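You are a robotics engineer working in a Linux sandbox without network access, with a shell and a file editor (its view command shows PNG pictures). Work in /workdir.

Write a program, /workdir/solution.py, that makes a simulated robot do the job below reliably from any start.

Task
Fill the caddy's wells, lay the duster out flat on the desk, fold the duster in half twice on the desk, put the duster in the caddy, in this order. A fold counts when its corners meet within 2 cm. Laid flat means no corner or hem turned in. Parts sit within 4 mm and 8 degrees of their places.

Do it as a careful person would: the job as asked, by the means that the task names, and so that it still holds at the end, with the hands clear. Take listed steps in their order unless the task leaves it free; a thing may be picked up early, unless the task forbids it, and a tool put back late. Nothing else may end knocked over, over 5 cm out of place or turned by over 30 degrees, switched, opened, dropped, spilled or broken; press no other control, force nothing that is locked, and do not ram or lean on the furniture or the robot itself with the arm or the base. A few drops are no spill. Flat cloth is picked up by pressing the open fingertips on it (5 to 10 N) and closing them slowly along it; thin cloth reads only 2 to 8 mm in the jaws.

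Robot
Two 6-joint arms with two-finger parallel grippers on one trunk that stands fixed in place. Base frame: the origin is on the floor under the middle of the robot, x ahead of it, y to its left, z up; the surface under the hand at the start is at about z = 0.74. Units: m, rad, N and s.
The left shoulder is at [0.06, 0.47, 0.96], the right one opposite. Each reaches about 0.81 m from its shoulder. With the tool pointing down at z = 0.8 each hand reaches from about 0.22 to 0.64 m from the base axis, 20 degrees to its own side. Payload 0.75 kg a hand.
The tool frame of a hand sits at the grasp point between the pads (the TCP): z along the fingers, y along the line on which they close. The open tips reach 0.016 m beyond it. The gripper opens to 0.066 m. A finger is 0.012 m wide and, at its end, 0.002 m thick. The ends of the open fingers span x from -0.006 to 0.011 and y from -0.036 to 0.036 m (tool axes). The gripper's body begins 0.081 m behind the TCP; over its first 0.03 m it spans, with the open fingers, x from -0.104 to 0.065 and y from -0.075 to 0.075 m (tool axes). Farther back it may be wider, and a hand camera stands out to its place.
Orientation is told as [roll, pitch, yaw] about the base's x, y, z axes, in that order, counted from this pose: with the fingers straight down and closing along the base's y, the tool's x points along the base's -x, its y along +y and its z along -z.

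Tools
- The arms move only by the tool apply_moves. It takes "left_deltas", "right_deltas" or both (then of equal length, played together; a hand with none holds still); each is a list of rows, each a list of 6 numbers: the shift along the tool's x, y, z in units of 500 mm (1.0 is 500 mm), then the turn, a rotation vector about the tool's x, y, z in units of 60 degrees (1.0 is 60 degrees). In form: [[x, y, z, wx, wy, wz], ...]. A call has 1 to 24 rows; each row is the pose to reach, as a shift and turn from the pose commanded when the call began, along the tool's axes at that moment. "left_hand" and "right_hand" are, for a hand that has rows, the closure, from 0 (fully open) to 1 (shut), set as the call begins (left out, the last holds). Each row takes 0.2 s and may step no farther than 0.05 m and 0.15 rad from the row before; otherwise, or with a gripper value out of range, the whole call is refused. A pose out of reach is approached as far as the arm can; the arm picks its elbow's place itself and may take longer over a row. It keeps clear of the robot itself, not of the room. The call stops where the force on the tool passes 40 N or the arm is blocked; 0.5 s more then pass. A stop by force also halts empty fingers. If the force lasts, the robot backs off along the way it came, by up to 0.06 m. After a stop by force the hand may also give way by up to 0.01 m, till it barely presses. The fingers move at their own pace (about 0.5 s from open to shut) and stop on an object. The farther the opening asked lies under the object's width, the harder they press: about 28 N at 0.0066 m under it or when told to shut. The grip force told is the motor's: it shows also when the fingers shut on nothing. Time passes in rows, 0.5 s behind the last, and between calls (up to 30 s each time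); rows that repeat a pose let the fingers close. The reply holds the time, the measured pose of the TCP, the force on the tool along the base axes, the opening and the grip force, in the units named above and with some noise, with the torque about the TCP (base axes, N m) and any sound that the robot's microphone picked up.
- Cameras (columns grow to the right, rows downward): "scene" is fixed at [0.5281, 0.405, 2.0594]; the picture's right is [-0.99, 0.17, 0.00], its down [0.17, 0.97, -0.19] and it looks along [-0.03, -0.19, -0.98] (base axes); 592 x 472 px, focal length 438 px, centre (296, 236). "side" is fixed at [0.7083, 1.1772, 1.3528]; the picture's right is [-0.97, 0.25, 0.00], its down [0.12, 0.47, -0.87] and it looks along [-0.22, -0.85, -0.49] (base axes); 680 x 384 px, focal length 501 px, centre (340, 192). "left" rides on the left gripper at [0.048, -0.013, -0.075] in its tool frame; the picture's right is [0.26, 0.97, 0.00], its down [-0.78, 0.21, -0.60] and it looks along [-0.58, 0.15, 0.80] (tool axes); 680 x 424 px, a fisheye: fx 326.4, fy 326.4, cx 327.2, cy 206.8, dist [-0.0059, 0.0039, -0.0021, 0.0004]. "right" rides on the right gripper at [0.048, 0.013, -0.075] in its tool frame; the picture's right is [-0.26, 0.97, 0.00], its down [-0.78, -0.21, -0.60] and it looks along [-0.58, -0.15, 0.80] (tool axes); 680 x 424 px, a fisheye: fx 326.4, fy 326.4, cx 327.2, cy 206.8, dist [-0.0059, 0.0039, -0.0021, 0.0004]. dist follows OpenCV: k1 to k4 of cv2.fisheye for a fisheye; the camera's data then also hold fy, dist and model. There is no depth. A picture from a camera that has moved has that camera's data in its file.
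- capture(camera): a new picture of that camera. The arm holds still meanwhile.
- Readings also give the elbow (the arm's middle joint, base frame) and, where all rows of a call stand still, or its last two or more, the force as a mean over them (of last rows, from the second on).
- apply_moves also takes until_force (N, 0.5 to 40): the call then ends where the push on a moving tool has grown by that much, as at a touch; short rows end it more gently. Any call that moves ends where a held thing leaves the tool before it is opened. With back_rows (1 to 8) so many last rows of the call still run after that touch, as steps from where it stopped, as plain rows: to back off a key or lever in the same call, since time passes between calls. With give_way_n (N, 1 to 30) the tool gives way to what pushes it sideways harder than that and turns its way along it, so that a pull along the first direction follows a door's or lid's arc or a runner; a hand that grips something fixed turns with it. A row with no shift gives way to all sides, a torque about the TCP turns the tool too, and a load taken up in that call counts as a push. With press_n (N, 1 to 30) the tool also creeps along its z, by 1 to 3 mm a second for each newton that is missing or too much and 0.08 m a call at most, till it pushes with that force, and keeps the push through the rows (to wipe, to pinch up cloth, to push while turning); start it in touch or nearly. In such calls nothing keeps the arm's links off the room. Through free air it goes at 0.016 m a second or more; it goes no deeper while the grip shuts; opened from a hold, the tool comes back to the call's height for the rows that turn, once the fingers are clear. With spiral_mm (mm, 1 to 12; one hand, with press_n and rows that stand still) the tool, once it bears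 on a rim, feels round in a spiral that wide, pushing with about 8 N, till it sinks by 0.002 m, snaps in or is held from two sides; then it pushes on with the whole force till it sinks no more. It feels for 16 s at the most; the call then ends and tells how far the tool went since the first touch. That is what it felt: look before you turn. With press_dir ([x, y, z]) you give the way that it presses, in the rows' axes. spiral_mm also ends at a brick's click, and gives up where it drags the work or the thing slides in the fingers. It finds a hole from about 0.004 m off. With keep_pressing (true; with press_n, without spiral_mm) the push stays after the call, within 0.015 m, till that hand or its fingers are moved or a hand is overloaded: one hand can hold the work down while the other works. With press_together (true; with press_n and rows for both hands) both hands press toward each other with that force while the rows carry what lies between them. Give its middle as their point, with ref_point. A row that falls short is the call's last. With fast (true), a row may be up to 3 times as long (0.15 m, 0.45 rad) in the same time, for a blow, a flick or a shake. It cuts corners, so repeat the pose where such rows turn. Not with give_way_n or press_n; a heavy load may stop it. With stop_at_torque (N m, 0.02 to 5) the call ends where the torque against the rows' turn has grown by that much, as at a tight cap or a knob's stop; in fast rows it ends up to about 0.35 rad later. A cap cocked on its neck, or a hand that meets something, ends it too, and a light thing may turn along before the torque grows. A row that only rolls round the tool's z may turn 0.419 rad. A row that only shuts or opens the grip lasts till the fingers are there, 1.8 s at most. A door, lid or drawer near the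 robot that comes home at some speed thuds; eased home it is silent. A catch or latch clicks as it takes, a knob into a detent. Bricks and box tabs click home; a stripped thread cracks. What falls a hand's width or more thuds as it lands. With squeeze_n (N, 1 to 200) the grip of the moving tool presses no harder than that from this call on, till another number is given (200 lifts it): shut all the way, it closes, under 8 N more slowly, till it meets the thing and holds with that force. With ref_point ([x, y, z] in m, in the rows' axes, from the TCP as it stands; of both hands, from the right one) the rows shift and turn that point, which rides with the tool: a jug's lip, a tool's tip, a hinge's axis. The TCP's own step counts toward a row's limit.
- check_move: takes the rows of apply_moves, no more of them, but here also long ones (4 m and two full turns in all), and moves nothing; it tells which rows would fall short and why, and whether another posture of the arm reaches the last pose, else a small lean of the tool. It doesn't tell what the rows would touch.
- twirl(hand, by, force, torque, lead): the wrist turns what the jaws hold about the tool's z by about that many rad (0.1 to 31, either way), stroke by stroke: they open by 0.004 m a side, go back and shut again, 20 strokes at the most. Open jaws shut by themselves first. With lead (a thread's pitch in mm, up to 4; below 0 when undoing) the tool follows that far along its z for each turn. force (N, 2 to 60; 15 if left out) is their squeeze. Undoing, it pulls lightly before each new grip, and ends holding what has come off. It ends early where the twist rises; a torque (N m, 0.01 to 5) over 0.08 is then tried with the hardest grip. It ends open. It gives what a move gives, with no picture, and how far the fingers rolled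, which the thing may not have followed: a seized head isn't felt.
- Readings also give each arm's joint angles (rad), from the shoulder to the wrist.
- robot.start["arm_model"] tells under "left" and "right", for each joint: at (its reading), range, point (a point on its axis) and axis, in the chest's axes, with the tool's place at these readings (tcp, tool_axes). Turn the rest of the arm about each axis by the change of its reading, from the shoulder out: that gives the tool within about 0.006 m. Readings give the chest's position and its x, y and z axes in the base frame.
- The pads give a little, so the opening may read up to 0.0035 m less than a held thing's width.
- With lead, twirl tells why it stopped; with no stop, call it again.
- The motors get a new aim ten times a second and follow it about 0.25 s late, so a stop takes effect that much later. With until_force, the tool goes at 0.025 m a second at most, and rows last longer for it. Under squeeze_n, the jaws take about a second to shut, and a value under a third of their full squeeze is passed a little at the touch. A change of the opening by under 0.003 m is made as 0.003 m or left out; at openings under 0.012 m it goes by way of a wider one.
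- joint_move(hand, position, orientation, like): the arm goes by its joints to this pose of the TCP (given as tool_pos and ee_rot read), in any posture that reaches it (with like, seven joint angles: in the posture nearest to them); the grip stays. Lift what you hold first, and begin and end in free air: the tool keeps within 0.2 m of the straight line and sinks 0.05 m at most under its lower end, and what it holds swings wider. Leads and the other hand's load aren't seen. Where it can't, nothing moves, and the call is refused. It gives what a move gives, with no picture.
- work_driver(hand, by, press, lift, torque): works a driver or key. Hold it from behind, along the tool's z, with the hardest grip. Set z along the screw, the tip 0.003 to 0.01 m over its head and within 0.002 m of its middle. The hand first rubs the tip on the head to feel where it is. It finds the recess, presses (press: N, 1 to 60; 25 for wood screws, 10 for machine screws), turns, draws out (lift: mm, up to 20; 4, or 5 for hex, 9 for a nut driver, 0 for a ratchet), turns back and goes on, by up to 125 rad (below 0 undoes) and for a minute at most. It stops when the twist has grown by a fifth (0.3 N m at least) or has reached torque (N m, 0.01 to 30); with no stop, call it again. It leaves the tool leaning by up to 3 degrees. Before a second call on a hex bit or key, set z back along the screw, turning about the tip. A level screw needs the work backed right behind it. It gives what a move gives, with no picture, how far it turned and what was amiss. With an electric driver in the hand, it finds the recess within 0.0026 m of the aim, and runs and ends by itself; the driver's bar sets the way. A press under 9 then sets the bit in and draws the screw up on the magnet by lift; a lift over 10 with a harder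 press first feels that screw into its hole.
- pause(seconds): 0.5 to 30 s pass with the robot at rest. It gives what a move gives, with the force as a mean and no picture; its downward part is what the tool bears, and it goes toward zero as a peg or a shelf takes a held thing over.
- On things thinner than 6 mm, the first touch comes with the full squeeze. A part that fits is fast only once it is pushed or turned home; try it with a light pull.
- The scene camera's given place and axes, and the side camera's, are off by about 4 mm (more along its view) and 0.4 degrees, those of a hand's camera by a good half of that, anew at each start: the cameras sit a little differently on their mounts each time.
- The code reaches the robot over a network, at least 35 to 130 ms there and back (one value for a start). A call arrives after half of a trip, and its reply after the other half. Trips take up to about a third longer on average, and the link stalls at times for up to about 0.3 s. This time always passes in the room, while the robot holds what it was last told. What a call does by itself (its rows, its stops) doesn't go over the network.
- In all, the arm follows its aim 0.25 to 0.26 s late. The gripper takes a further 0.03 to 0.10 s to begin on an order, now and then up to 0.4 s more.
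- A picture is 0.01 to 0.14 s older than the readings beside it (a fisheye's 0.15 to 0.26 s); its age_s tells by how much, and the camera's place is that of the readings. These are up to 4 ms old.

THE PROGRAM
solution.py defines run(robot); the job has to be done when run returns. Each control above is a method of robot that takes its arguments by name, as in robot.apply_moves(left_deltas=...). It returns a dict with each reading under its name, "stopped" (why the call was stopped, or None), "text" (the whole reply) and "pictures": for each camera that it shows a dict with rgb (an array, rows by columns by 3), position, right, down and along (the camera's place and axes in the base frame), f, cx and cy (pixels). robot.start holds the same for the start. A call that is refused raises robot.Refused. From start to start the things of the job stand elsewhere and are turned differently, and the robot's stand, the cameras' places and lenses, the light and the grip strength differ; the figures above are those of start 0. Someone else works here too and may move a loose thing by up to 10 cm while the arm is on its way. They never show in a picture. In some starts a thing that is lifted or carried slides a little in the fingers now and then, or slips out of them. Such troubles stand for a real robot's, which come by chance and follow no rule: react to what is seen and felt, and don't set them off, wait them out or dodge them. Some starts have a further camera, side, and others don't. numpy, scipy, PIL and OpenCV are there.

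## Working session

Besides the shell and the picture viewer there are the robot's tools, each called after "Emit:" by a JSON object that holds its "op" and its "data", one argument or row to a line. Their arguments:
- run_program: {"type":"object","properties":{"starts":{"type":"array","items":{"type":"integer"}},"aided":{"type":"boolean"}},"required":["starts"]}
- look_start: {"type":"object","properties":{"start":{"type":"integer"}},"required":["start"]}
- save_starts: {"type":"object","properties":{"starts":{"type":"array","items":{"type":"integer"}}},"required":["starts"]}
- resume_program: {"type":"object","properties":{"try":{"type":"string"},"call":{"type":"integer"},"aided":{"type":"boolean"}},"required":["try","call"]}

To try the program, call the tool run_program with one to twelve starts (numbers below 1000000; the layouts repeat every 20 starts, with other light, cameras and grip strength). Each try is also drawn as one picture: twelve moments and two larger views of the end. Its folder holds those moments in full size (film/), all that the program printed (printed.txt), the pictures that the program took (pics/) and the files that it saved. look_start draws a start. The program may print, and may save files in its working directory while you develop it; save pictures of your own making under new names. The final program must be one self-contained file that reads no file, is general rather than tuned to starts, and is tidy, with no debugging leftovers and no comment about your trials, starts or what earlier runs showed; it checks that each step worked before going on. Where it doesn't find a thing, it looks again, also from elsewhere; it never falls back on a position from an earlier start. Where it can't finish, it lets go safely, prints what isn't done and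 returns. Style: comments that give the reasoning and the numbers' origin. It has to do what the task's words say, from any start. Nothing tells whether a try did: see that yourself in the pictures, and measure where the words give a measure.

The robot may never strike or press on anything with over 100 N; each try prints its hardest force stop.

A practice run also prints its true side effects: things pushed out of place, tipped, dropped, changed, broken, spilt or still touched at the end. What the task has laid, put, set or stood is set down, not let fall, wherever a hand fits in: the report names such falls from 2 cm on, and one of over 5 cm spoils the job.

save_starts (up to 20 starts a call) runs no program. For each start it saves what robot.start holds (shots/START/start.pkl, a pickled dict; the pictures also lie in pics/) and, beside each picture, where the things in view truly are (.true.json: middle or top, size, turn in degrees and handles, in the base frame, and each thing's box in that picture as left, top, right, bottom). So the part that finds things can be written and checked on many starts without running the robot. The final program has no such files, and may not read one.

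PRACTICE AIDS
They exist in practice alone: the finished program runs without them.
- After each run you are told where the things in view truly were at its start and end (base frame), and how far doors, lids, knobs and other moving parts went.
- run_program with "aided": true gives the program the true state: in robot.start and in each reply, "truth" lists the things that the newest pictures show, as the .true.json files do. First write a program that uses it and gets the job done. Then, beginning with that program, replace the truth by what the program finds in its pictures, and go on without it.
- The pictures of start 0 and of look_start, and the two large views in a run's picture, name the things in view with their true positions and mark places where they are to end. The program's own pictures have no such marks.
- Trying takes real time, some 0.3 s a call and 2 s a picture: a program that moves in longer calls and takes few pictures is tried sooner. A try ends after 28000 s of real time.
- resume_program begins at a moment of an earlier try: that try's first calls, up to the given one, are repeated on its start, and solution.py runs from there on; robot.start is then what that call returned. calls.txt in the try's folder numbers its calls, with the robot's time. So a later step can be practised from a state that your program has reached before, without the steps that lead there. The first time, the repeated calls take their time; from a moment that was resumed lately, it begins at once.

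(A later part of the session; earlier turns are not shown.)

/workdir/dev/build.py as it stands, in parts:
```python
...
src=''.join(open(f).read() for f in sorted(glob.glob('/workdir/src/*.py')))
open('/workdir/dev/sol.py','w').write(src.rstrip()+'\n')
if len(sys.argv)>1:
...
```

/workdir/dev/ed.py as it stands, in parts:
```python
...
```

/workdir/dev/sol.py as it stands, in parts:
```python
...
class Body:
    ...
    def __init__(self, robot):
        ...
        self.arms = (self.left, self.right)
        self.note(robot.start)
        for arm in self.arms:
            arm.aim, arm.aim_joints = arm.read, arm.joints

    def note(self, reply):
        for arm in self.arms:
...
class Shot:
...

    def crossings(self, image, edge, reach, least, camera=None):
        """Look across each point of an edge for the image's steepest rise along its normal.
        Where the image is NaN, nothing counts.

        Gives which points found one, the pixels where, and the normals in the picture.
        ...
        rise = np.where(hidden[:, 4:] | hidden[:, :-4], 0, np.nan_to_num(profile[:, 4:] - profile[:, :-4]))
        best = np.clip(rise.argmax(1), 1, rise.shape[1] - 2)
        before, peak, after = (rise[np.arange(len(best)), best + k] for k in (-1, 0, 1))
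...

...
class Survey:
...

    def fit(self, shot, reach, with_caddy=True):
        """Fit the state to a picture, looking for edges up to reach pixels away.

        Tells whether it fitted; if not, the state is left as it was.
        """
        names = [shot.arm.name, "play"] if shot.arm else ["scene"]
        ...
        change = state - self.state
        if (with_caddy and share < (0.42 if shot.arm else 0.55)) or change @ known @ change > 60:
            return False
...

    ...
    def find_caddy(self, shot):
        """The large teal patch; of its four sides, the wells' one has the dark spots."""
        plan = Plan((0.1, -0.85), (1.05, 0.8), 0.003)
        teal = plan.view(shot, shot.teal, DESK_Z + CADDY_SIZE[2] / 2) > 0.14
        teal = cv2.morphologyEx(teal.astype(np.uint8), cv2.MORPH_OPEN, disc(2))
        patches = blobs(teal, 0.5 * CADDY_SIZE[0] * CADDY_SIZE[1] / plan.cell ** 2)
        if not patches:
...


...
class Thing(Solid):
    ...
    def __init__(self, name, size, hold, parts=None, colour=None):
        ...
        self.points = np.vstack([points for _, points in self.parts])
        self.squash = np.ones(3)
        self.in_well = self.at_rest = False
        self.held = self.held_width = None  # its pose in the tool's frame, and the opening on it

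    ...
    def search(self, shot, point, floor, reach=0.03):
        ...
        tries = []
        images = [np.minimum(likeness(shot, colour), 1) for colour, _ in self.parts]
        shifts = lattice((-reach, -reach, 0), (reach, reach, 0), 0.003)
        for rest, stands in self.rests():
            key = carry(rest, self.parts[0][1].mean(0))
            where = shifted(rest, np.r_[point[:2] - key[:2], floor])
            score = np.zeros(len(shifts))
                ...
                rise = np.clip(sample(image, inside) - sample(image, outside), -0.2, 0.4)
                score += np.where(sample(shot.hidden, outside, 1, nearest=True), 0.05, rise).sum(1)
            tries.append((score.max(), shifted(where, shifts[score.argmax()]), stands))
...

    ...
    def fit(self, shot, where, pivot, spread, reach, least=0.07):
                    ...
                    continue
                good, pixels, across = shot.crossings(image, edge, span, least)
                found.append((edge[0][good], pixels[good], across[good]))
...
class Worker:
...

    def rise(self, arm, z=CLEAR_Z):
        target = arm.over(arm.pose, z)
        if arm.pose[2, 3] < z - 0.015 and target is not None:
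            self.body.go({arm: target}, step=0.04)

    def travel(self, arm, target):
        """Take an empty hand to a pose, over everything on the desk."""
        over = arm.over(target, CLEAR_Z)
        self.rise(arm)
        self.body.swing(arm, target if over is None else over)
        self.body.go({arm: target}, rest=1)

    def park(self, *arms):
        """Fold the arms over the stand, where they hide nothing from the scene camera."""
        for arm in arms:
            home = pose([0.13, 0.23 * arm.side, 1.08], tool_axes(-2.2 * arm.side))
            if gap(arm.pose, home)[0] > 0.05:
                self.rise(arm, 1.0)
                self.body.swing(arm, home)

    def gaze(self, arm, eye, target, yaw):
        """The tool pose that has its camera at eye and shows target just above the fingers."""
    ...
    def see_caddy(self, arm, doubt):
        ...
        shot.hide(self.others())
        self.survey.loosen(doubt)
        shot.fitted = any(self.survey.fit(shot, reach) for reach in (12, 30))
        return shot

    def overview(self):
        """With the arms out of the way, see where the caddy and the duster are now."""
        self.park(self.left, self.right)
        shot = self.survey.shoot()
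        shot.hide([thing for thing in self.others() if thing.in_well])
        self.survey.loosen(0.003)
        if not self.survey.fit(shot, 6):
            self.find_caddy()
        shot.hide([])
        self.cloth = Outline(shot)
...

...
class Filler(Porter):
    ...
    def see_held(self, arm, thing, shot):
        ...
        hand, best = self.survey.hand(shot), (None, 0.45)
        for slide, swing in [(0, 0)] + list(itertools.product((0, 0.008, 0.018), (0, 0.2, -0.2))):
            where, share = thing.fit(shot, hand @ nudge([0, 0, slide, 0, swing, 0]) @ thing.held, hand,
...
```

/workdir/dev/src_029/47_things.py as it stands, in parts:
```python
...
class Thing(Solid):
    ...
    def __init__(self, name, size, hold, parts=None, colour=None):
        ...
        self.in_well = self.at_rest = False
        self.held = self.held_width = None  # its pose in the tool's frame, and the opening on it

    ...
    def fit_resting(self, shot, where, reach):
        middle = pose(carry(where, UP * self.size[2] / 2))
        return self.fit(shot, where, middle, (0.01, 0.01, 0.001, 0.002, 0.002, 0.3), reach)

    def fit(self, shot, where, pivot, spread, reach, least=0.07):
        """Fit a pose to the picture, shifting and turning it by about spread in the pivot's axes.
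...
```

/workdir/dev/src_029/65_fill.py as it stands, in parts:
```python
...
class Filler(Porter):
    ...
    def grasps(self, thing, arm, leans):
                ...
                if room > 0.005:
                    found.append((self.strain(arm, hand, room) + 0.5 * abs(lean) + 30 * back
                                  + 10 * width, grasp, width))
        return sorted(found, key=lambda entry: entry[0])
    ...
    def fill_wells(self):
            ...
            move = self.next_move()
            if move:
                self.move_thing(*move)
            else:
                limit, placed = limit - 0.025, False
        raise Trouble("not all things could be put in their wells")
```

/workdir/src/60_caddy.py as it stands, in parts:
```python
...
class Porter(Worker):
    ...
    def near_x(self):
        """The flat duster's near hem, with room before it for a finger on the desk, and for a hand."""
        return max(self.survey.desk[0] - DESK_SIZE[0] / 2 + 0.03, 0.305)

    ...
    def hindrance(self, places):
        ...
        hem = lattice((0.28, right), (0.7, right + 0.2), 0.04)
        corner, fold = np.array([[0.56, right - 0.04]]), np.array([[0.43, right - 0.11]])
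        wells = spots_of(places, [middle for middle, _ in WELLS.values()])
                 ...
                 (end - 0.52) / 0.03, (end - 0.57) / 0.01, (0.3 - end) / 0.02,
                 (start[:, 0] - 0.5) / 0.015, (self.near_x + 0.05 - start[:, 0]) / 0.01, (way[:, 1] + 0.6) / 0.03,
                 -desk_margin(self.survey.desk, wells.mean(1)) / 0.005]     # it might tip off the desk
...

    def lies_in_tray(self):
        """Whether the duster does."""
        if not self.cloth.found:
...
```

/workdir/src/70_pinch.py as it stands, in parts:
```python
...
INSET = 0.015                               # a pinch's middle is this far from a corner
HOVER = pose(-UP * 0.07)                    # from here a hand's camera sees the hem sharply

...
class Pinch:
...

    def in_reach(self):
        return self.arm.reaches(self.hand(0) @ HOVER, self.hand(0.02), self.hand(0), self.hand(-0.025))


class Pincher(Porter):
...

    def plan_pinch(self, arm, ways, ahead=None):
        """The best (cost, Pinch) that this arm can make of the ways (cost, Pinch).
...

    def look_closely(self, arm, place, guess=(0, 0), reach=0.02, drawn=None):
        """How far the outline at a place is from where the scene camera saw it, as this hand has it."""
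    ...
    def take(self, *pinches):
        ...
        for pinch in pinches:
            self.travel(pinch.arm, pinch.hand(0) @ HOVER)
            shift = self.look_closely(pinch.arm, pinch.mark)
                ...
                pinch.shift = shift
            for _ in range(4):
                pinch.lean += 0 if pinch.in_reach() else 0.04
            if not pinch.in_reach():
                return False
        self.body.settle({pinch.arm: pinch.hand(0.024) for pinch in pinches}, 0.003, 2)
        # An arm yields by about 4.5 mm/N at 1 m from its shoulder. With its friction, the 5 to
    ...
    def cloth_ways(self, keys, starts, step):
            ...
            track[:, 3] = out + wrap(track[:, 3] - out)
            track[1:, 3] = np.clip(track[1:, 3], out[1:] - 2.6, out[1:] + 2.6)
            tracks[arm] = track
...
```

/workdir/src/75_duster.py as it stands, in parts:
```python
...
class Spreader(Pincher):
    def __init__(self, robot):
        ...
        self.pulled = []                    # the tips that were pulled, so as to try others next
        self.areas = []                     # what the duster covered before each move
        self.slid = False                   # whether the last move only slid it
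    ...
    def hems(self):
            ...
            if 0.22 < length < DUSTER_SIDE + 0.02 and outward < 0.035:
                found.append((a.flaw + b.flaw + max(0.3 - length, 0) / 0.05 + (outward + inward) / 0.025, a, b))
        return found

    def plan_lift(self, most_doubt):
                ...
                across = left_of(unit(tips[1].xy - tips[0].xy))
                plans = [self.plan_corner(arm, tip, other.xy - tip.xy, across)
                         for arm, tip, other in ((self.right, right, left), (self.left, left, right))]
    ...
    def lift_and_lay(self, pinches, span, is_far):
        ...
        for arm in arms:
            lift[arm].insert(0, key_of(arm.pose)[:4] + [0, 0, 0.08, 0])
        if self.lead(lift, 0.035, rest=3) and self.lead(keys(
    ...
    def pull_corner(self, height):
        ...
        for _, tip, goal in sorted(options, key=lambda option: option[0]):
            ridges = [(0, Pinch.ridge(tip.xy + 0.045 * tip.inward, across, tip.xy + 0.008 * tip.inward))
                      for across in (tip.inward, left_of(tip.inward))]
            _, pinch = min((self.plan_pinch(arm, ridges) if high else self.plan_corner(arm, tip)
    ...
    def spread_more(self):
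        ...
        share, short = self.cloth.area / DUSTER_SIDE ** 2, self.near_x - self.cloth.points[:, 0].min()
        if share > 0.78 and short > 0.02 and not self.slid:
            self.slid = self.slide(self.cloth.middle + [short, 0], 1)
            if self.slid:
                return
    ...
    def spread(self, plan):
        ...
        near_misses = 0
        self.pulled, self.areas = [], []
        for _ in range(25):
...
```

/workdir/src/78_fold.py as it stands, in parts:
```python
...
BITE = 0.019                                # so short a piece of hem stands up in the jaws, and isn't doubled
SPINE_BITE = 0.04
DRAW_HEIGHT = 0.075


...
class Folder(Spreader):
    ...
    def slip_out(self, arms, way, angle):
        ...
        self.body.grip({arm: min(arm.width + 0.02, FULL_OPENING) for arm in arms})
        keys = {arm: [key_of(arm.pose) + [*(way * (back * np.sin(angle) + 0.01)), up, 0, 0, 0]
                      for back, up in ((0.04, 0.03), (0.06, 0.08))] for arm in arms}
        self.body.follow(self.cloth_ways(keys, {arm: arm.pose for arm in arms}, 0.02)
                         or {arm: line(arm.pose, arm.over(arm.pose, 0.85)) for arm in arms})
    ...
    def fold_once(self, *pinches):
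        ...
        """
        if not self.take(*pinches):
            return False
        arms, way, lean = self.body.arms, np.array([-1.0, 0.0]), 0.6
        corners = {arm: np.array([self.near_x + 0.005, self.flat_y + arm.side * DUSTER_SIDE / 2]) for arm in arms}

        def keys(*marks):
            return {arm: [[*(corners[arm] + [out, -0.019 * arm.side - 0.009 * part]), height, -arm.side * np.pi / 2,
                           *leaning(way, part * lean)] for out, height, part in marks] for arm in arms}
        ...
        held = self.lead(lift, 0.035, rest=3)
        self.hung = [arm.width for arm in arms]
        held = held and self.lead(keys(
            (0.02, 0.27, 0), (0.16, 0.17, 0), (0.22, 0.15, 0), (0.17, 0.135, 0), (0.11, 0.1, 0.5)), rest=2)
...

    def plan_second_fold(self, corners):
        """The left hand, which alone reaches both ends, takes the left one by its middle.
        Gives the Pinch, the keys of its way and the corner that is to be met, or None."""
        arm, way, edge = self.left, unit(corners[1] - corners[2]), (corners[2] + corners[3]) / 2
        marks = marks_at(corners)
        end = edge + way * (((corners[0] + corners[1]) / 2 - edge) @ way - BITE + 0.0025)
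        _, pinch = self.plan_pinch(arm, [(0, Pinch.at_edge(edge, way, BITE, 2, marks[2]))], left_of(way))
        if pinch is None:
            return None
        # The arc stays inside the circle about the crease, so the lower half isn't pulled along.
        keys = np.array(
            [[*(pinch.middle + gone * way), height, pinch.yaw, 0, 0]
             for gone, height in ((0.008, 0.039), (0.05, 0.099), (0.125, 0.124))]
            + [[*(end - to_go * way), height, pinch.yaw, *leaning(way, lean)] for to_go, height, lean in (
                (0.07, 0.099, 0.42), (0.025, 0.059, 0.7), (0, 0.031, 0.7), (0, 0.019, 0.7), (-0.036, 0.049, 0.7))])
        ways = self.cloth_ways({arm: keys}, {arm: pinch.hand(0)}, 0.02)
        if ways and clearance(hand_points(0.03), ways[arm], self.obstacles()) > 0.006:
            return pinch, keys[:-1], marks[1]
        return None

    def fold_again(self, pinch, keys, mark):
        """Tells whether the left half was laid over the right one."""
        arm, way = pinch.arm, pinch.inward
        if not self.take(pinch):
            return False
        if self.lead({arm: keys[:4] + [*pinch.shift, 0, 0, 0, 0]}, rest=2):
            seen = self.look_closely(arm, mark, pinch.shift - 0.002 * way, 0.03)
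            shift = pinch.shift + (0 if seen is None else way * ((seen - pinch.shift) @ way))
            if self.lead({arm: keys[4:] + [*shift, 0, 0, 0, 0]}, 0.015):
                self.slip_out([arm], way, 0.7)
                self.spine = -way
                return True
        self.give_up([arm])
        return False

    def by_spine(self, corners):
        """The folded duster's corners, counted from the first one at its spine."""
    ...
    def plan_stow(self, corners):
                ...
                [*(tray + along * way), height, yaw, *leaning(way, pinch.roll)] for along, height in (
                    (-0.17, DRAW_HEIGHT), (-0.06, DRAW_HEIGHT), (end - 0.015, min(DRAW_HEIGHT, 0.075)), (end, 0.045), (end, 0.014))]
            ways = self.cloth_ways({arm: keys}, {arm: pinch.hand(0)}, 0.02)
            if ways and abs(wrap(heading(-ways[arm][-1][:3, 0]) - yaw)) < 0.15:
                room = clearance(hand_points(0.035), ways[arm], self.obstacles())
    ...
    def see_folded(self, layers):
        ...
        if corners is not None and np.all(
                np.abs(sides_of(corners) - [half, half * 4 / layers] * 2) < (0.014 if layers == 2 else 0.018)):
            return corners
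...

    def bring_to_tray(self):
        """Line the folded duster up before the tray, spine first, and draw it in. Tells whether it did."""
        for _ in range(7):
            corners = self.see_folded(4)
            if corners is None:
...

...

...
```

```bash
cd /workdir; cp -r src dev/src_030; cat > /tmp/e.py <<'E'
import sys; sys.path.insert(0,'/workdir/dev')
from ed import *
f='src/20_arms.py'
sub(f,'''        for arm in self.arms:
            arm.note(reply)
        return reply["stopped"]
''','''        """Take in the readings. Tells why the call was stopped or fell short, if it did."""
        for arm in self.arms:
            arm.note(reply)
        return reply["stopped"] or ("out of reach" if "hand out of reach" in reply["text"] else None)
''')
sub(f,'''        self.note(robot.start)
        for arm in self.arms:
            arm.aim,''','''        for arm in self.arms:
            arm.note(robot.start)
            arm.aim,''')
f='src/30_camera.py'
sub(f,'''    def crossings(self, image, edge, reach, least, camera=None):
        """Look across each point of an edge for the image's steepest rise along its normal.
        Where the image is NaN, nothing counts.
''','''    def crossings(self, image, edge, reach, least, camera=None, or_fall=False):
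        """Look across each point of an edge for the image's steepest rise along its normal.
        Where the image is NaN, nothing counts.
''')
sub(f,'''        best = np.clip(rise.argmax(1)''','''        if or_fall:                         # less the slope of a soft shadow
            rise = np.abs(rise - np.median(rise, axis=1, keepdims=True))
        best = np.clip(rise.argmax(1)''')
f='src/40_survey.py'
sub(f,'''    def fit(self, shot, reach, with_caddy=True):
        """Fit the state to a picture, looking for edges up to reach pixels away.

        Tells whether it fitted; if not, the state is left as it was.
''','''    def fit(self, shot, reach, with_caddy=True, least=0.42):
        """Fit the state to a picture, looking for edges up to reach pixels away.

        Tells whether it fitted, with at least this share of the caddy's edges found; if not, the
        state is left as it was.
''')
sub(f,"share < (0.42 if shot.arm else 0.55))","share < max(least, 0 if shot.arm else 0.55))")
sub(f,'''        """The large teal patch; of its four sides, the wells' one has the dark spots."""
''','''        """The large teal patch, of which the duster may cover much. Of its four sides, the wells'
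        one has the most gaps."""
''')
cut(f,"        patches = blobs(teal, 0.5 *",None,'''        patches = blobs(cv2.morphologyEx(teal, cv2.MORPH_CLOSE, disc(5)), 0.02 / plan.cell ** 2)
        if not patches:
            return False
        corners = cv2.boxPoints(cv2.minAreaRect(plan.xy[patches[0]].astype(np.float32)))
        spots = np.array([[*middle, CADDY_SIZE[2]] for middle, _ in WELLS.values()])
        solid = cv2.GaussianBlur(np.where(shot.yellow > 0.3, 0.2, np.maximum(shot.teal_depth, 0)), (0, 0), 1.5)
        places = [np.r_[corners.mean(0), heading(corners[1] - corners[0]) + k * np.pi / 2]
                  for k in range(4)]
        best = min(places, key=lambda place: sample(solid, shot.project(carry(on_desk(place), spots))).sum())
        self.reset("caddy", best, [0.02, 0.02, 0.1])
        return self.fit(shot, 12)

''')
f='src/50_worker.py'
cut(f,"    def rise(self","    def park(",'''    def rise(self, arm, z=CLEAR_Z):
        """Go straight up. If the robot is in its own way, go by the joints, and end upright."""
        target = arm.over(arm.pose, z)
        if arm.pose[2, 3] < z - 0.015 and (target is None or self.body.go({arm: target}, step=0.04)):
            place = arm.pose[:3, 3]
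            targets = [arm.over(pose(place, tool_axes(yaw)), z)
                       for yaw in (heading(-arm.pose[:3, 0]), heading(place - arm.shoulder))]
            for target in targets:
                if target is not None and arm.pose[2, 3] < z - 0.03:
                    self.body.swing(arm, target)

    def travel(self, arm, target, alone=True):
        """Take an empty hand to a pose, over everything on the desk."""
        if alone:
            self.park(self.left if arm is self.right else self.right)
        over = arm.over(target, CLEAR_Z)
        self.rise(arm)
        self.body.swing(arm, target if over is None else over)
        self.body.go({arm: target}, rest=1)

''')
sub(f,'''        self.survey.loosen(doubt)
        shot.fitted = any(self.survey.fit(shot, reach) for reach in (12, 30))
        return shot
''','''        self.survey.loosen(doubt)
        shot.fitted = self.survey.fit(shot, 12, least=0.7)
        if not shot.fitted:
            self.survey.loosen(0.005)
            shot.fitted = any(self.survey.fit(shot, reach, least=least)
                              for reach, least in ((30, 0.7), (12, 0.42), (30, 0.42)))
        return shot
''')
sub(f,'''        self.survey.loosen(0.003)
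        if not self.survey.fit(shot, 6):
            self.find_caddy()
''','''        for doubt, reach in ((0.003, 6), (0.02, 12)):
            self.survey.loosen(doubt)
            if self.survey.fit(shot, reach, least=0.7):
                break
        else:
            self.find_caddy()
''')
f='src/65_fill.py'
sub(f,"itertools.product((0, 0.008, 0.018), (0, 0.2, -0.2))","itertools.product((0, 0.008, 0.018, 0.03), (0, 0.2, -0.2))")
f='src/47_things.py'
sub(f,'''        images = [np.minimum(likeness(shot, colour), 1) for colour, _ in self.parts]
''','''        images = [np.minimum(likeness(shot, colour), 1) for colour, _ in self.parts]
        # In a shadow the desk is as grey as the pumice, but a shadow has no sharp edges.
        steps = cv2.morphologyEx(cv2.morphologyEx(shot.light, cv2.MORPH_GRADIENT, disc(1)), cv2.MORPH_TOPHAT, disc(4))
        sharp = cv2.dilate(np.minimum(steps / 0.04, 1), disc(2))
''')
sub(f,'''                score += np.where(''','''                if self.is_grey:
                    rise = 0.3 * rise + (0.3 * sample(sharp, (inside + outside) / 2) - 0.1) * (sample(image, inside) > 0.15)
                score += np.where(''')
sub(f,"        self.squash = np.ones(3)\n        self.in_well","        self.is_grey = colour == \"grey\"\n        self.squash = np.ones(3)\n        self.in_well")
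sub(f,"shot.crossings(image, edge, span, least)","shot.crossings(image, edge, span, least, or_fall=self.is_grey and self.held is None)")
E
python3 /tmp/e.py; python3 dev/build.py >/dev/null
cat > /tmp/a.py <<'E'
import sys; sys.path.insert(0,'/workdir/dev')
from rerun import *
import sol,copy
run=sys.argv[1]; out=[]
def hook(m,r):
    se=m.Thing.search; fr=m.Thing.fit_resting
    def search(s,shot,point,floor,*a):
        o=se(s,shot,point,floor,*a)
        if s.name.startswith('pum') or len(out)<4:
            sh=copy.copy(shot); sh.__class__=sol.Shot; sh.arm=True; T=m.LOG.T['pumice block']
            out.append((run,r.i,sh,point,floor,T,s.name,o))
        return o
    m.Thing.search=search
try: rerun(run,70 if '224' not in run else 112,hook)
except AssertionError as e: pass
pickle.dump(out,open('/tmp/pum_%s.pkl'%run,'wb'))
E
time (ls runs | grep -E "^0(28|30|27)_" | xargs -P2 -I{} python3 /tmp/a.py {} 2>&1 | tail -3); du -shc /tmp/pum_* | tail -1
```

```text
1.2G	total
real	0m55.833s
user	1m38.854s
sys	0m9.399s
```

```bash
cd /workdir; python3 - <<'E'
import sys; sys.path.insert(0,'/workdir/dev')
from ed import *
f='src/47_things.py'
sub(f,"or_fall=self.is_grey and self.held is None)","or_fall=or_fall)")
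sub(f,"def fit(self, shot, where, pivot, spread, reach, least=0.07):","def fit(self, shot, where, pivot, spread, reach, least=0.07, or_fall=False):")
sub(f,"(0.01, 0.01, 0.001, 0.002, 0.002, 0.3), reach)","(0.01, 0.01, 0.001, 0.002, 0.002, 0.3), reach, or_fall=self.is_grey)")
E
python3 dev/build.py >/dev/null
cat > dev/t_pum.py <<'E'
from replay import *
import glob
pos=[];neg=[]
for f in sorted(glob.glob('/tmp/pum_*')):
    for run,i,sh,point,floor,T,name,o in pickle.load(open(f,'rb')):
        p=sol.the_things()[0]; near=sol.norm(point[:2]-T['centre'][:2])<.045
        if near and not name.startswith('pum'): continue
        w,s=p.search(sh,point,floor)
        err=lambda w:(sol.norm(sol.carry(w,[0,0,.035])-T['centre'])*1000,abs((np.degrees(sol.heading(w[:2,0]))-T['yaw']+90)%180-90))
        if near: pos.append('%s:%d %.2f>%.2f e%d>%d a%d>%d'%(run[-3:],i,o[1],s,err(o[0])[0],err(w)[0],err(o[0])[1],err(w)[1]))
        else: neg.append((round(s,2),run[-3:],i,name[:3]))
print(' | '.join(pos)); print(len(neg),sorted(neg)[::-1][:14])
E
time python3 dev/t_pum.py
```

```text
220:52 0.77>0.80 e2>3 a0>2 | 221:34 1.00>0.75 e3>3 a0>0 | 222:34 0.83>0.72 e1>1 a1>0 | 223:34 0.88>0.82 e0>0 a0>0 | 224:34 0.42>0.61 e10>3 a40>0 | 224:37 0.58>0.87 e2>3 a3>0 | 224:64 0.50>0.70 e10>2 a45>0 | 224:67 0.33>0.92 e10>3 a87>0 | 227:40 0.95>0.84 e7>7 a0>0 | 230:34 0.87>0.77 e2>2 a0>0 | 232:34 1.00>0.91 e2>2 a0>0 | 234:34 0.89>0.78 e4>4 a0>0 | 236:34 0.62>0.90 e2>4 a0>0 | 236:37 0.88>0.73 e3>3 a0>0 | 238:35 1.00>0.83 e1>1 a0>0 | 239:35 1.00>0.88 e6>6 a0>0 | 300:34 0.92>0.92 e2>2 a0>1 | 301:34 1.00>0.77 e3>3 a0>0 | 302:35 0.85>0.73 e2>2 a1>1 | 303:34 0.90>0.90 e2>2 a0>0 | 305:34 0.82>0.75 e2>2 a0>0 | 306:34 0.97>0.78 e1>1 a0>0 | 307:34 0.98>0.82 e7>7 a0>0 | 308:34 0.98>0.95 e4>4 a0>0 | 313:34 0.98>0.90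 e2>2 a0>0 | 315:35 0.98>0.85 e3>3 a0>0 | 315:70 0.98>0.80 e4>4 a0>0 | 317:34 0.88>0.72 e5>5 a0>0 | 319:34 0.98>0.93 e7>7 a0>0
87 [(np.float64(0.9), '315', 41, 'dry'), (np.float64(0.9), '223', 40, 'dry'), (np.float64(0.87), '303', 40, 'dry'), (np.float64(0.85), '307', 40, 'dry'), (np.float64(0.83), '305', 40, 'dry'), (np.float64(0.75), '301', 43, 'pol'), (np.float64(0.75), '234', 40, 'dry'), (np.float64(0.75), '221', 43, 'pol'), (np.float64(0.73), '308', 43, 'pol'), (np.float64(0.72), '224', 81, 'pum'), (np.float64(0.72), '224', 46, 'pum'), (np.float64(0.68), '302', 44, 'pol'), (np.float64(0.68), '232', 40, 'dry'), (np.float64(0.67), '301', 40, 'dry')]
real	0m19.372s
user	0m18.945s
sys	0m0.568s
```

```bash
cd /workdir; python3 - <<'E'
import sys; sys.path.insert(0,'/workdir/dev')
from ed import *
sub('src/30_camera.py','''        if or_fall:                         # less the slope of a soft shadow
            rise = np.abs(rise - np.median(rise, axis=1, keepdims=True))
''','''        rise = np.abs(rise) if or_fall else rise
''')
f='src/47_things.py'
sub(f,'''        return self.fit(shot, where, middle, (0.01, 0.01, 0.001, 0.002, 0.002, 0.3), reach, or_fall=self.is_grey)
''','''        where, share = self.fit(shot, where, middle, (0.01, 0.01, 0.001, 0.002, 0.002, 0.3), reach, or_fall=self.is_grey)
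        if self.is_grey:                    # any block has such edges, but the others have colours
            inside = shot.project(carry(where, lattice(self.size * (-0.3, -0.3, 0.1), self.size * (0.3, 0.3, 0.9), 0.006)))
            share *= np.mean(np.hypot(sample(shot.teal, inside), sample(shot.yellow, inside)) < 0.08) ** 3
        return where, share
''')
E
python3 dev/build.py >/dev/null; python3 dev/t_pum.py | sed 's/np.float64//g'
```

```text
220:52 0.77>0.93 e2>2 a0>2 | 221:34 1.00>1.00 e3>3 a0>0 | 222:34 0.83>0.83 e1>1 a1>1 | 223:34 0.88>0.88 e0>0 a0>0 | 224:34 0.42>0.76 e10>3 a40>0 | 224:37 0.58>0.95 e2>3 a3>0 | 224:64 0.50>0.85 e10>2 a45>0 | 224:67 0.33>0.97 e10>3 a87>0 | 227:40 0.95>0.93 e7>7 a0>0 | 230:34 0.87>0.88 e2>2 a0>0 | 232:34 1.00>1.00 e2>2 a0>0 | 234:34 0.89>0.89 e4>4 a0>0 | 236:34 0.62>0.97 e2>3 a0>1 | 236:37 0.88>0.78 e3>3 a0>0 | 238:35 1.00>1.00 e1>1 a0>0 | 239:35 1.00>1.00 e6>6 a0>0 | 300:34 0.92>1.00 e2>2 a0>1 | 301:34 1.00>1.00 e3>3 a0>0 | 302:35 0.85>0.93 e2>2 a1>0 | 303:34 0.90>0.95 e2>2 a0>0 | 305:34 0.82>0.89 e2>2 a0>0 | 306:34 0.97>0.92 e1>1 a0>0 | 307:34 0.98>0.98 e7>7 a0>0 | 308:34 0.98>0.98 e4>4 a0>0 | 313:34 0.98>0.98 e2>2 a0>0 | 315:35 0.98>0.98 e3>3 a0>0 | 315:70 0.98>0.97 e4>4 a0>0 | 317:34 0.88>0.88 e5>5 a0>0 | 319:34 0.98>1.00 e7>7 a0>0
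87 [((0.63), '238', 44, 'pol'), ((0.54), '315', 44, 'pol'), ((0.54), '306', 37, 'pot'), ((0.53), '307', 40, 'dry'), ((0.52), '227', 37, 'pum'), ((0.5), '232', 43, 'pol'), ((0.48), '307', 43, 'pol'), ((0.48), '220', 34, 'pum'), ((0.47), '220', 46, 'pum'), ((0.47), '220', 43, 'pum'), ((0.46), '227', 34, 'pum'), ((0.45), '306', 43, 'pol'), ((0.45), '232', 40, 'dry'), ((0.45), '224', 107, 'pum')]
```

```bash
cd /workdir; cat > /tmp/e.py <<'E'
import sys; sys.path.insert(0,'/workdir/dev')
from ed import *
f='src/47_things.py'
sub(f,"        self.held = self.held_width = None ","        self.failures = 0                   # how often it was taken up in vain\n        self.held = self.held_width = None ")
f='src/65_fill.py'
sub(f,'''                    found.append((self.strain(arm, hand, room) + 0.5 * abs(lean) + 30 * back
                                  + 10 * width, grasp, width))''','''                    # After a failure the costs are shuffled, so that another grasp is tried.
                    shuffle = 0.4 * thing.failures * np.sin(7 * len(found) + thing.failures)
                    found.append((self.strain(arm, hand, room) + 0.5 * abs(lean) + 30 * back
                                  + 10 * width + shuffle, grasp, width))''')
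sub(f,'''            if move:
                self.move_thing(*move)
            else:
                limit, placed = limit - 0.025, False
''','''            if move:
                self.move_thing(*move)
                move[0].failures += not move[0].in_well
            if not move or (move[0].failures % 3 == 2 and not move[0].in_well):
                limit, placed = limit - 0.025, False
''')
f='src/60_caddy.py'
sub(f,"+ 0.03, 0.305)","+ 0.03, 0.32)")
sub(f,"(self.near_x + 0.05 - start[:, 0]) / 0.01","(self.near_x + 0.04 - start[:, 0]) / 0.01")
sub(f,"corner, fold = np.array([[0.56, right - 0.04]]), np.array([[0.43, right - 0.11]])","corner, fold = np.array([[0.56, right - 0.04]]), np.array([[0.41, right - 0.11]])")
sub(f,'''    def lies_in_tray(self):''','''    def lies_on_caddy(self):
        """Whether any of the duster does."""
        return self.cloth.found and room_at(self.survey.caddy[None], self.cloth.points)[0] < -0.01

    def lies_in_tray(self):''')
sub(f,'''        """Whether the duster does."""''','''        """Whether all of the duster does."""''')
f='src/70_pinch.py'
cut(f,"    def plan_pinch(","    def look_closely(",'''    def plan_pinch(self, arm, ways, ahead=None, solids=()):
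        """The best (cost, Pinch) that this arm can make of the ways (cost, Pinch).
        With ahead, the hand has to face that way."""
        best, solids = (np.inf, None), self.obstacles() + list(solids)
        for (extra, way), side in itertools.product(ways, (-1, 1)):
            yaw = heading(way.inward) + side * np.pi / 2
            if (ahead is not None and toward(yaw) @ ahead <= 0) or desk_margin(self.survey.desk, way.outer) < 0.006:
                continue
            for lean in LEANS:
                pinch = way.by(arm, yaw, lean)
                if pinch.in_reach() and pinch.in_reach(0.006):
                    hands = [pinch.hand(0) @ HOVER, pinch.hand(0.02), pinch.hand(0)]
                    room = clearance(hand_points(pinch.opening), hands, solids)
                    cost = extra + abs(lean) + 0.1 * arm.solve(hands[2])[5] ** 2 + max(0.025 - room, 0) * 40
                    if room > 0.008 and cost < best[0]:
                        best = cost, pinch
                    if room > 0.025:
                        break
        return best

    def plan_corner(self, arm, tip, partner=None, best_way=None):
        """A corner can be taken from any side between its two hems' normals. If the other hand
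        takes a partner, this one faces it, and stays on its own side of the middle between them."""
        ways = []
        for angle in heading(tip.inward) + np.linspace(-np.pi / 4, np.pi / 4, 5):
            along = left_of(toward(angle))
            edge = tip.xy + along * (along @ tip.inward) * np.sqrt(2) * INSET
            cost = 0.5 * abs(wrap(angle - heading(tip.inward if best_way is None else best_way)))
            ways.append((cost, Pinch.at_edge(edge, toward(angle), 0.028)))
        if partner is None:
            return self.plan_pinch(arm, ways)
        ahead = unit(partner.xy - tip.xy)
        beyond = Solid(on_desk([*((tip.xy + partner.xy + ahead) / 2), heading(ahead)]), (1, 1, 1))
        return self.plan_pinch(arm, ways, ahead, [beyond])

''')
sub(f,'''    def in_reach(self):
        return self.arm.reaches(self.hand(0) @ HOVER, self.hand(0.02), self.hand(0), self.hand(-0.025))
''','''    def in_reach(self, spare=0.0):
        out = np.r_[spare * unit(self.middle - self.arm.shoulder[:2]), 0]
        return self.arm.reaches(*(shifted(hand, out) for hand in (
            self.hand(0) @ HOVER, self.hand(0.02), self.hand(0), self.hand(-0.025))))
''')
sub(f,"HOVER = pose(","LEANS = sorted(np.arange(-0.5, 0.76, 0.05), key=abs)    # beyond these the hand's body meets the desk\nHOVER = pose(")
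sub(f,"self.travel(pinch.arm, pinch.hand(0) @ HOVER)","self.travel(pinch.arm, pinch.hand(0) @ HOVER, len(pinches) == 1)")
sub(f,'''            for _ in range(4):
                pinch.lean += 0 if pinch.in_reach() else 0.04
            if not pinch.in_reach():
                return False
''','''            pinch.lean = next((pinch.lean + more for more in LEANS[:9]
                               if pinch.by(pinch.arm, pinch.yaw, pinch.lean + more).in_reach()), None)
            if pinch.lean is None:
                return False
''')
sub(f,"np.clip(track[1:, 3], out[1:] - 2.6, out[1:] + 2.6)","np.clip(track[1:, 3], out[1:] - 2.7, out[1:] + 2.7)")
f='src/75_duster.py'
sub(f,"self.plan_corner(arm, tip, other.xy - tip.xy, across)","self.plan_corner(arm, tip, other, across)")
sub(f,"lift[arm].insert(0, key_of(arm.pose)[:4] + [0, 0, 0.08, 0])","lift[arm].insert(0, key_of(arm.pose) + [0, 0, 0.08, 0, 0, 0])")
sub(f,"        self.areas = [] ","        self.missed = []                    # where the hands have just failed to lift it\n        self.areas = [] ")
sub(f,'''                found.append((a.flaw + b.flaw + max(0.3 - length, 0) / 0.05 + (outward + inward) / 0.025, a, b))
''','''                again = sum(norm(tip.xy - before) < 0.04 for tip in (a, b) for before in self.missed)
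                found.append((a.flaw + b.flaw + max(0.3 - length, 0) / 0.05 + (outward + inward) / 0.025
                              + 0.7 * again, a, b))
''')
sub(f,'''        if not self.take(*pinches):
            return
        arms = self.body.arms
''','''        if not self.take(*pinches):
            self.missed += [pinch.mark for pinch in pinches]
            return
        arms, self.missed = self.body.arms, []
''')
sub(f,'''            ridges = [(0, Pinch.ridge(tip.xy + 0.045 * tip.inward, across, tip.xy + 0.008 * tip.inward))
                      for across in (tip.inward, left_of(tip.inward))]''','''            ridges = [(20 * depth, Pinch.ridge(tip.xy + depth * tip.inward, toward(heading(tip.inward) + angle),
                                               tip.xy + 0.008 * tip.inward))
                      for depth in (0.045, 0.075) for angle in np.arange(4) * np.pi / 4]''')
sub(f,'''        if share > 0.78 and short > 0.02 and not self.slid:
            self.slid = self.slide(self.cloth.middle + [short, 0], 1)
''','''        if self.lies_on_caddy():
            return self.shake_out()
        if share > 0.78 and short > 0.025 and not self.slid:
            self.slid = self.slide(self.cloth.middle + [short + 0.008, 0], 1)
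''')
cut(f,"        self.pulled, self.areas = [], []",None,'''        self.pulled, self.missed, self.areas = [], [], []
        for _ in range(25):
            self.see_duster()
            if not self.lies_on_caddy() and self.make_room():
                continue
            if self.lies_flat(min(near_misses, 4)):
                steps = plan(self.rectangle_seen())
                if steps:
                    return steps
                if not self.slid and self.slide(np.array([self.near_x + 0.008 + DUSTER_SIDE / 2, self.flat_y]), 1):
                    self.slid = True
                    continue
            near_misses += self.lies_flat(7)
            self.spread_more()
        raise Trouble("the duster won't lie flat")

''')
f='src/78_fold.py'
sub(f,'''SPINE_BITE = 0.04
DRAW_HEIGHT = 0.075
''','''SPINE_BITE = 0.03
FOLD_SIDE, FROM_CORNER, FOLD_LEAN = -1, 0.04, 0.7
''')
cut(f,"        keys = {arm: [key_of(arm.pose) + [*(way * (back","        self.body.follow(self.cloth_ways",'''        keys = {arm: [key_of(arm.pose) * [1, 1, 1, 1, part, part] + [*(way * (0.04 * np.sin(angle) + 0.01)), up, 0, 0, 0]
                      for up, part in ((0.03, 1), (0.08, 0.5))] for arm in arms}
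''')
sub(f,"corners = {arm: np.array([self.near_x + 0.005, self.flat_y","corners = {arm: np.array([self.near_x + 0.035, self.flat_y")
sub(f,"[out, -0.019 * arm.side - 0.009 * part]","[out + 0.004 * arm.side * part, -0.019 * arm.side + 0.011 * FOLD_SIDE * part]")
sub(f,"        self.hung = [arm.width for arm in arms]\n","")
cut(f,"    def plan_second_fold(","    def by_spine(",'''    def plan_second_fold(self, corners):
        """The left hand, which alone reaches both ends, takes one near the corners that are to meet.
        Gives the Pinch, the keys of its way and the corner that is to be met, or None."""
        arm, (first, last), marks = self.left, ((3, 0) if FOLD_SIDE < 0 else (0, 3)), marks_at(corners)
        edge, goal = (corners[k] + FROM_CORNER * unit(corners[k ^ 1] - corners[k]) for k in (first, last))
        way, inward = unit(goal - edge), FOLD_SIDE * left_of(unit(edge - corners[first]))
        end = goal - way * (BITE - 0.0025)
        _, pinch = self.plan_pinch(arm, [(0, Pinch.at_edge(edge, inward, BITE, 2, marks[first]))], corners[first] - edge)
        if pinch is None:
            return None
        # The arc stays inside the circle about the crease, so the lower half isn't pulled along.
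        keys = np.array(
            [[*(pinch.middle + gone * way), height, pinch.yaw, 0, 0]
             for gone, height in ((0.008, 0.039), (0.05, 0.099), (0.125, 0.124))]
            + [[*(end - to_go * way), height, pinch.yaw, *leaning(way, part * FOLD_LEAN)] for to_go, height, part in (
                (0.07, 0.099, 0.6), (0.025, 0.059, 1), (0, 0.031, 1), (0, 0.019, 1), (-0.036, 0.049, 1))])
        ways = self.cloth_ways({arm: keys}, {arm: pinch.hand(0)}, 0.02)
        if ways and clearance(hand_points(0.03), ways[arm], self.obstacles()) > 0.006:
            return pinch, keys[:-1], marks[last]
        return None

    def fold_again(self, pinch, keys, mark):
        """Tells whether one half was laid over the other."""
        arm, way = pinch.arm, unit(keys[-1, :2] - keys[0, :2])
        if not self.take(pinch):
            return False
        if self.lead({arm: keys[:4] + [*pinch.shift, 0, 0, 0, 0]}, rest=2):
            seen = self.look_closely(arm, mark, pinch.shift - 0.002 * way, 0.03)
            if self.lead({arm: keys[4:] + [*(pinch.shift if seen is None else seen), 0, 0, 0, 0]}, 0.015):
                self.slip_out([arm], way, FOLD_LEAN)
                self.spine = -way
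                return True
        self.give_up([arm])
        return False

''')
sub(f,"(-0.17, DRAW_HEIGHT), (-0.06, DRAW_HEIGHT), (end - 0.015, min(DRAW_HEIGHT, 0.075)), (end, 0.045), (end, 0.014))]","(-0.17, 0.075), (end - 0.015, 0.075), (end, 0.045), (end, 0.014))]")
sub(f,"- yaw)) < 0.15:","- yaw)) < 0.2:")
sub(f,"< (0.014 if layers == 2 else 0.018))","< (0.016 if layers == 2 else 0.025))")
cut(f,"    def bring_to_tray(",None,'''    def bring_to_tray(self):
        """Line the folded duster up before the tray, spine first, and draw it in. Tells whether it did."""
        run_up = RUN_UP
        for _ in range(10):
            corners = self.see_folded(4)
            if corners is None:
                return False
            if self.make_room():
                continue
            corners = self.by_spine(corners)
            (tray,), (way,) = tray_lines(self.survey.caddy[None])
            askew = self.spine @ way < np.cos(0.25)
            if askew and self.swivel(corners, tray - run_up * way, way):
                continue
            if not askew and norm(tray - run_up * way - corners.mean(0)) < 0.03:
                steps = self.plan_stow(corners)
                if steps:
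                    if self.stow(*steps):
                        return True
                    continue
                run_up += 0.03              # the hand has no room so near the caddy
            if not self.slide(np.array([0.42, 0.1]) if askew else tray - run_up * way, 4):
                return False
        return False

    def lies_stowed(self):
        """Whether the duster is in the tray, and no larger than its neat pile can look there."""
        self.see_duster(4)
        return self.lies_in_tray() and max(cv2.minAreaRect(self.cloth.points.astype(np.float32))[1]) < 0.195

    def fold_and_stow(self):
        """Tells whether the duster has got into the tray, neatly folded."""
        return (self.fold_once(*self.spread(self.plan_first_fold)) and self.second_fold()
                and self.bring_to_tray() and self.lies_stowed())

    def do_duster(self):
        for _ in range(6):
            if self.fold_and_stow():
                return
            self.see_duster(2)
            if self.cloth.area < 0.7 * DUSTER_SIDE ** 2:
                self.shake_out()
        raise Trouble("the duster couldn't be folded and stowed neatly")

''')
E
python3 /tmp/e.py; python3 dev/build.py; cat dev/t_dry4.py; cat dev/t_park.py | head -19 | cut -c1-220
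```

```text
from t_plan import *; from fake import patch; import pickle
from sol import *
S=pickle.load(open('parked.pkl','rb'))
for i in range(20):
    w,T=world(i); patch(w); w.survey.reset('caddy',S[i][1],[1,1,1]); y=w.flat_y; x=w.near_x+.005
    for t in w.things: t.in_well=True
    out=[i]; p=w.plan_first_fold(rectangle((x+.156,y),np.array([.313,.313]))); out.append(p and w.fold_once(*p))
    p=w.plan_second_fold(rectangle((x+.078,y-.005),np.array([.155,.32]))); out.append(p and w.fold_again(*p)); w.spine=np.array([0,1.])
    c=rectangle((x+.078,y-.082),np.array([.157,.157])); (tray,),(way,)=tray_lines(w.survey.caddy[None]); goal=tray-RUN_UP*way
    out.append(w.swivel(w.by_spine(c),goal,way)); out.append('short %.3f'%min(norm(key_of(a.pose)[:2]-goal) for a in w.body.arms))
    c=goal+rectangle((0,0),np.array([.157,.157]))@about_z(heading(way))[:2,:2].T; w.spine=way
    p=w.plan_stow(w.by_spine(c)); out.append(p and (round(p[0].lean,2),w.stow(*p),key_of(w.right.pose)[4:].round(2)))
    w2,_=world(i); g=w2.caddy_goal(w2.hindrance); out.append(None if g is None else 'direct %.1f'%w2.hindrance(g[None])[0])
    print(*out)
from t_plan import *
import pickle
ims=[];S={}
for i in range(20):
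    w,T=world(i); s=w.survey; out=[]; first=s.caddy.copy(); things=[t.pose[:2,3].copy() for t in w.things]
    parked=[]
    def ps(c): parked.append(s.caddy.copy()); return True
    w.plan_second_fold=ps; w.plan_stow=lambda c:(0,0,np.array([1,0]),0)
    fill(w,out); c=parked[0]; S[i]=(first,c)
    im=np.full((300,390,3),255,np.uint8); P=lambda p:np.round(np.c_[195-np.asarray(p)[...,1]*260,285-np.asarray(p)[...,0]*260]).astype(np.int32)
    cv2.polylines(im,[P(sol.rectangle(s.desk[:2],sol.DESK_SIZE))],True,(150,150,150))
    for q,col in ((first,(220,220,160)),(c,(140,120,0))):
        cv2.polylines(im,[P(sol.spots_of(q[None],sol.rectangle((0,0),sol.CADDY_SIZE[:2]))[0])],True,col)
        for p in P(sol.spots_of(q[None],[m for m,_ in sol.WELLS.values()])[0]): cv2.circle(im,tuple(map(int,p)),5,col,-1)
    cv2.polylines(im,[P(sol.rectangle((.49,w.flat_y),np.array([.313,.313])))],True,(0,200,255)); cv2.polylines(im,[P(sol.rectangle((.415,w.flat_y-.078),np.array([.157,.157])))],True,(0,100,255),2)
    for a in w.body.arms: cv2.circle(im,tuple(map(int,P(a.shoulder[None,:2])[0])),int(.6*260),(0,0,200) if a.side<0 else (200,0,0),1)
    cv2.line(im,(0,int(285-.195*260)),(390,int(285-.195*260)),(0,0,0))
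    tr,wy=sol.tray_lines(c[None]); cv2.line(im,*[tuple(map(int,p)) for p in P(np.array([tr[0]-sol.RUN_UP*wy[0],tr[0]+.06*wy[0]]))],(0,0,0),2); ims.append(im); print(i,*[o for o in out if o[:3] not in ("pol","pot","pum","
from mont import mont; mont(ims,4,'/tmp/m.png',1,list(range(20))); pickle.dump(S,open('parked.pkl','wb'))
```

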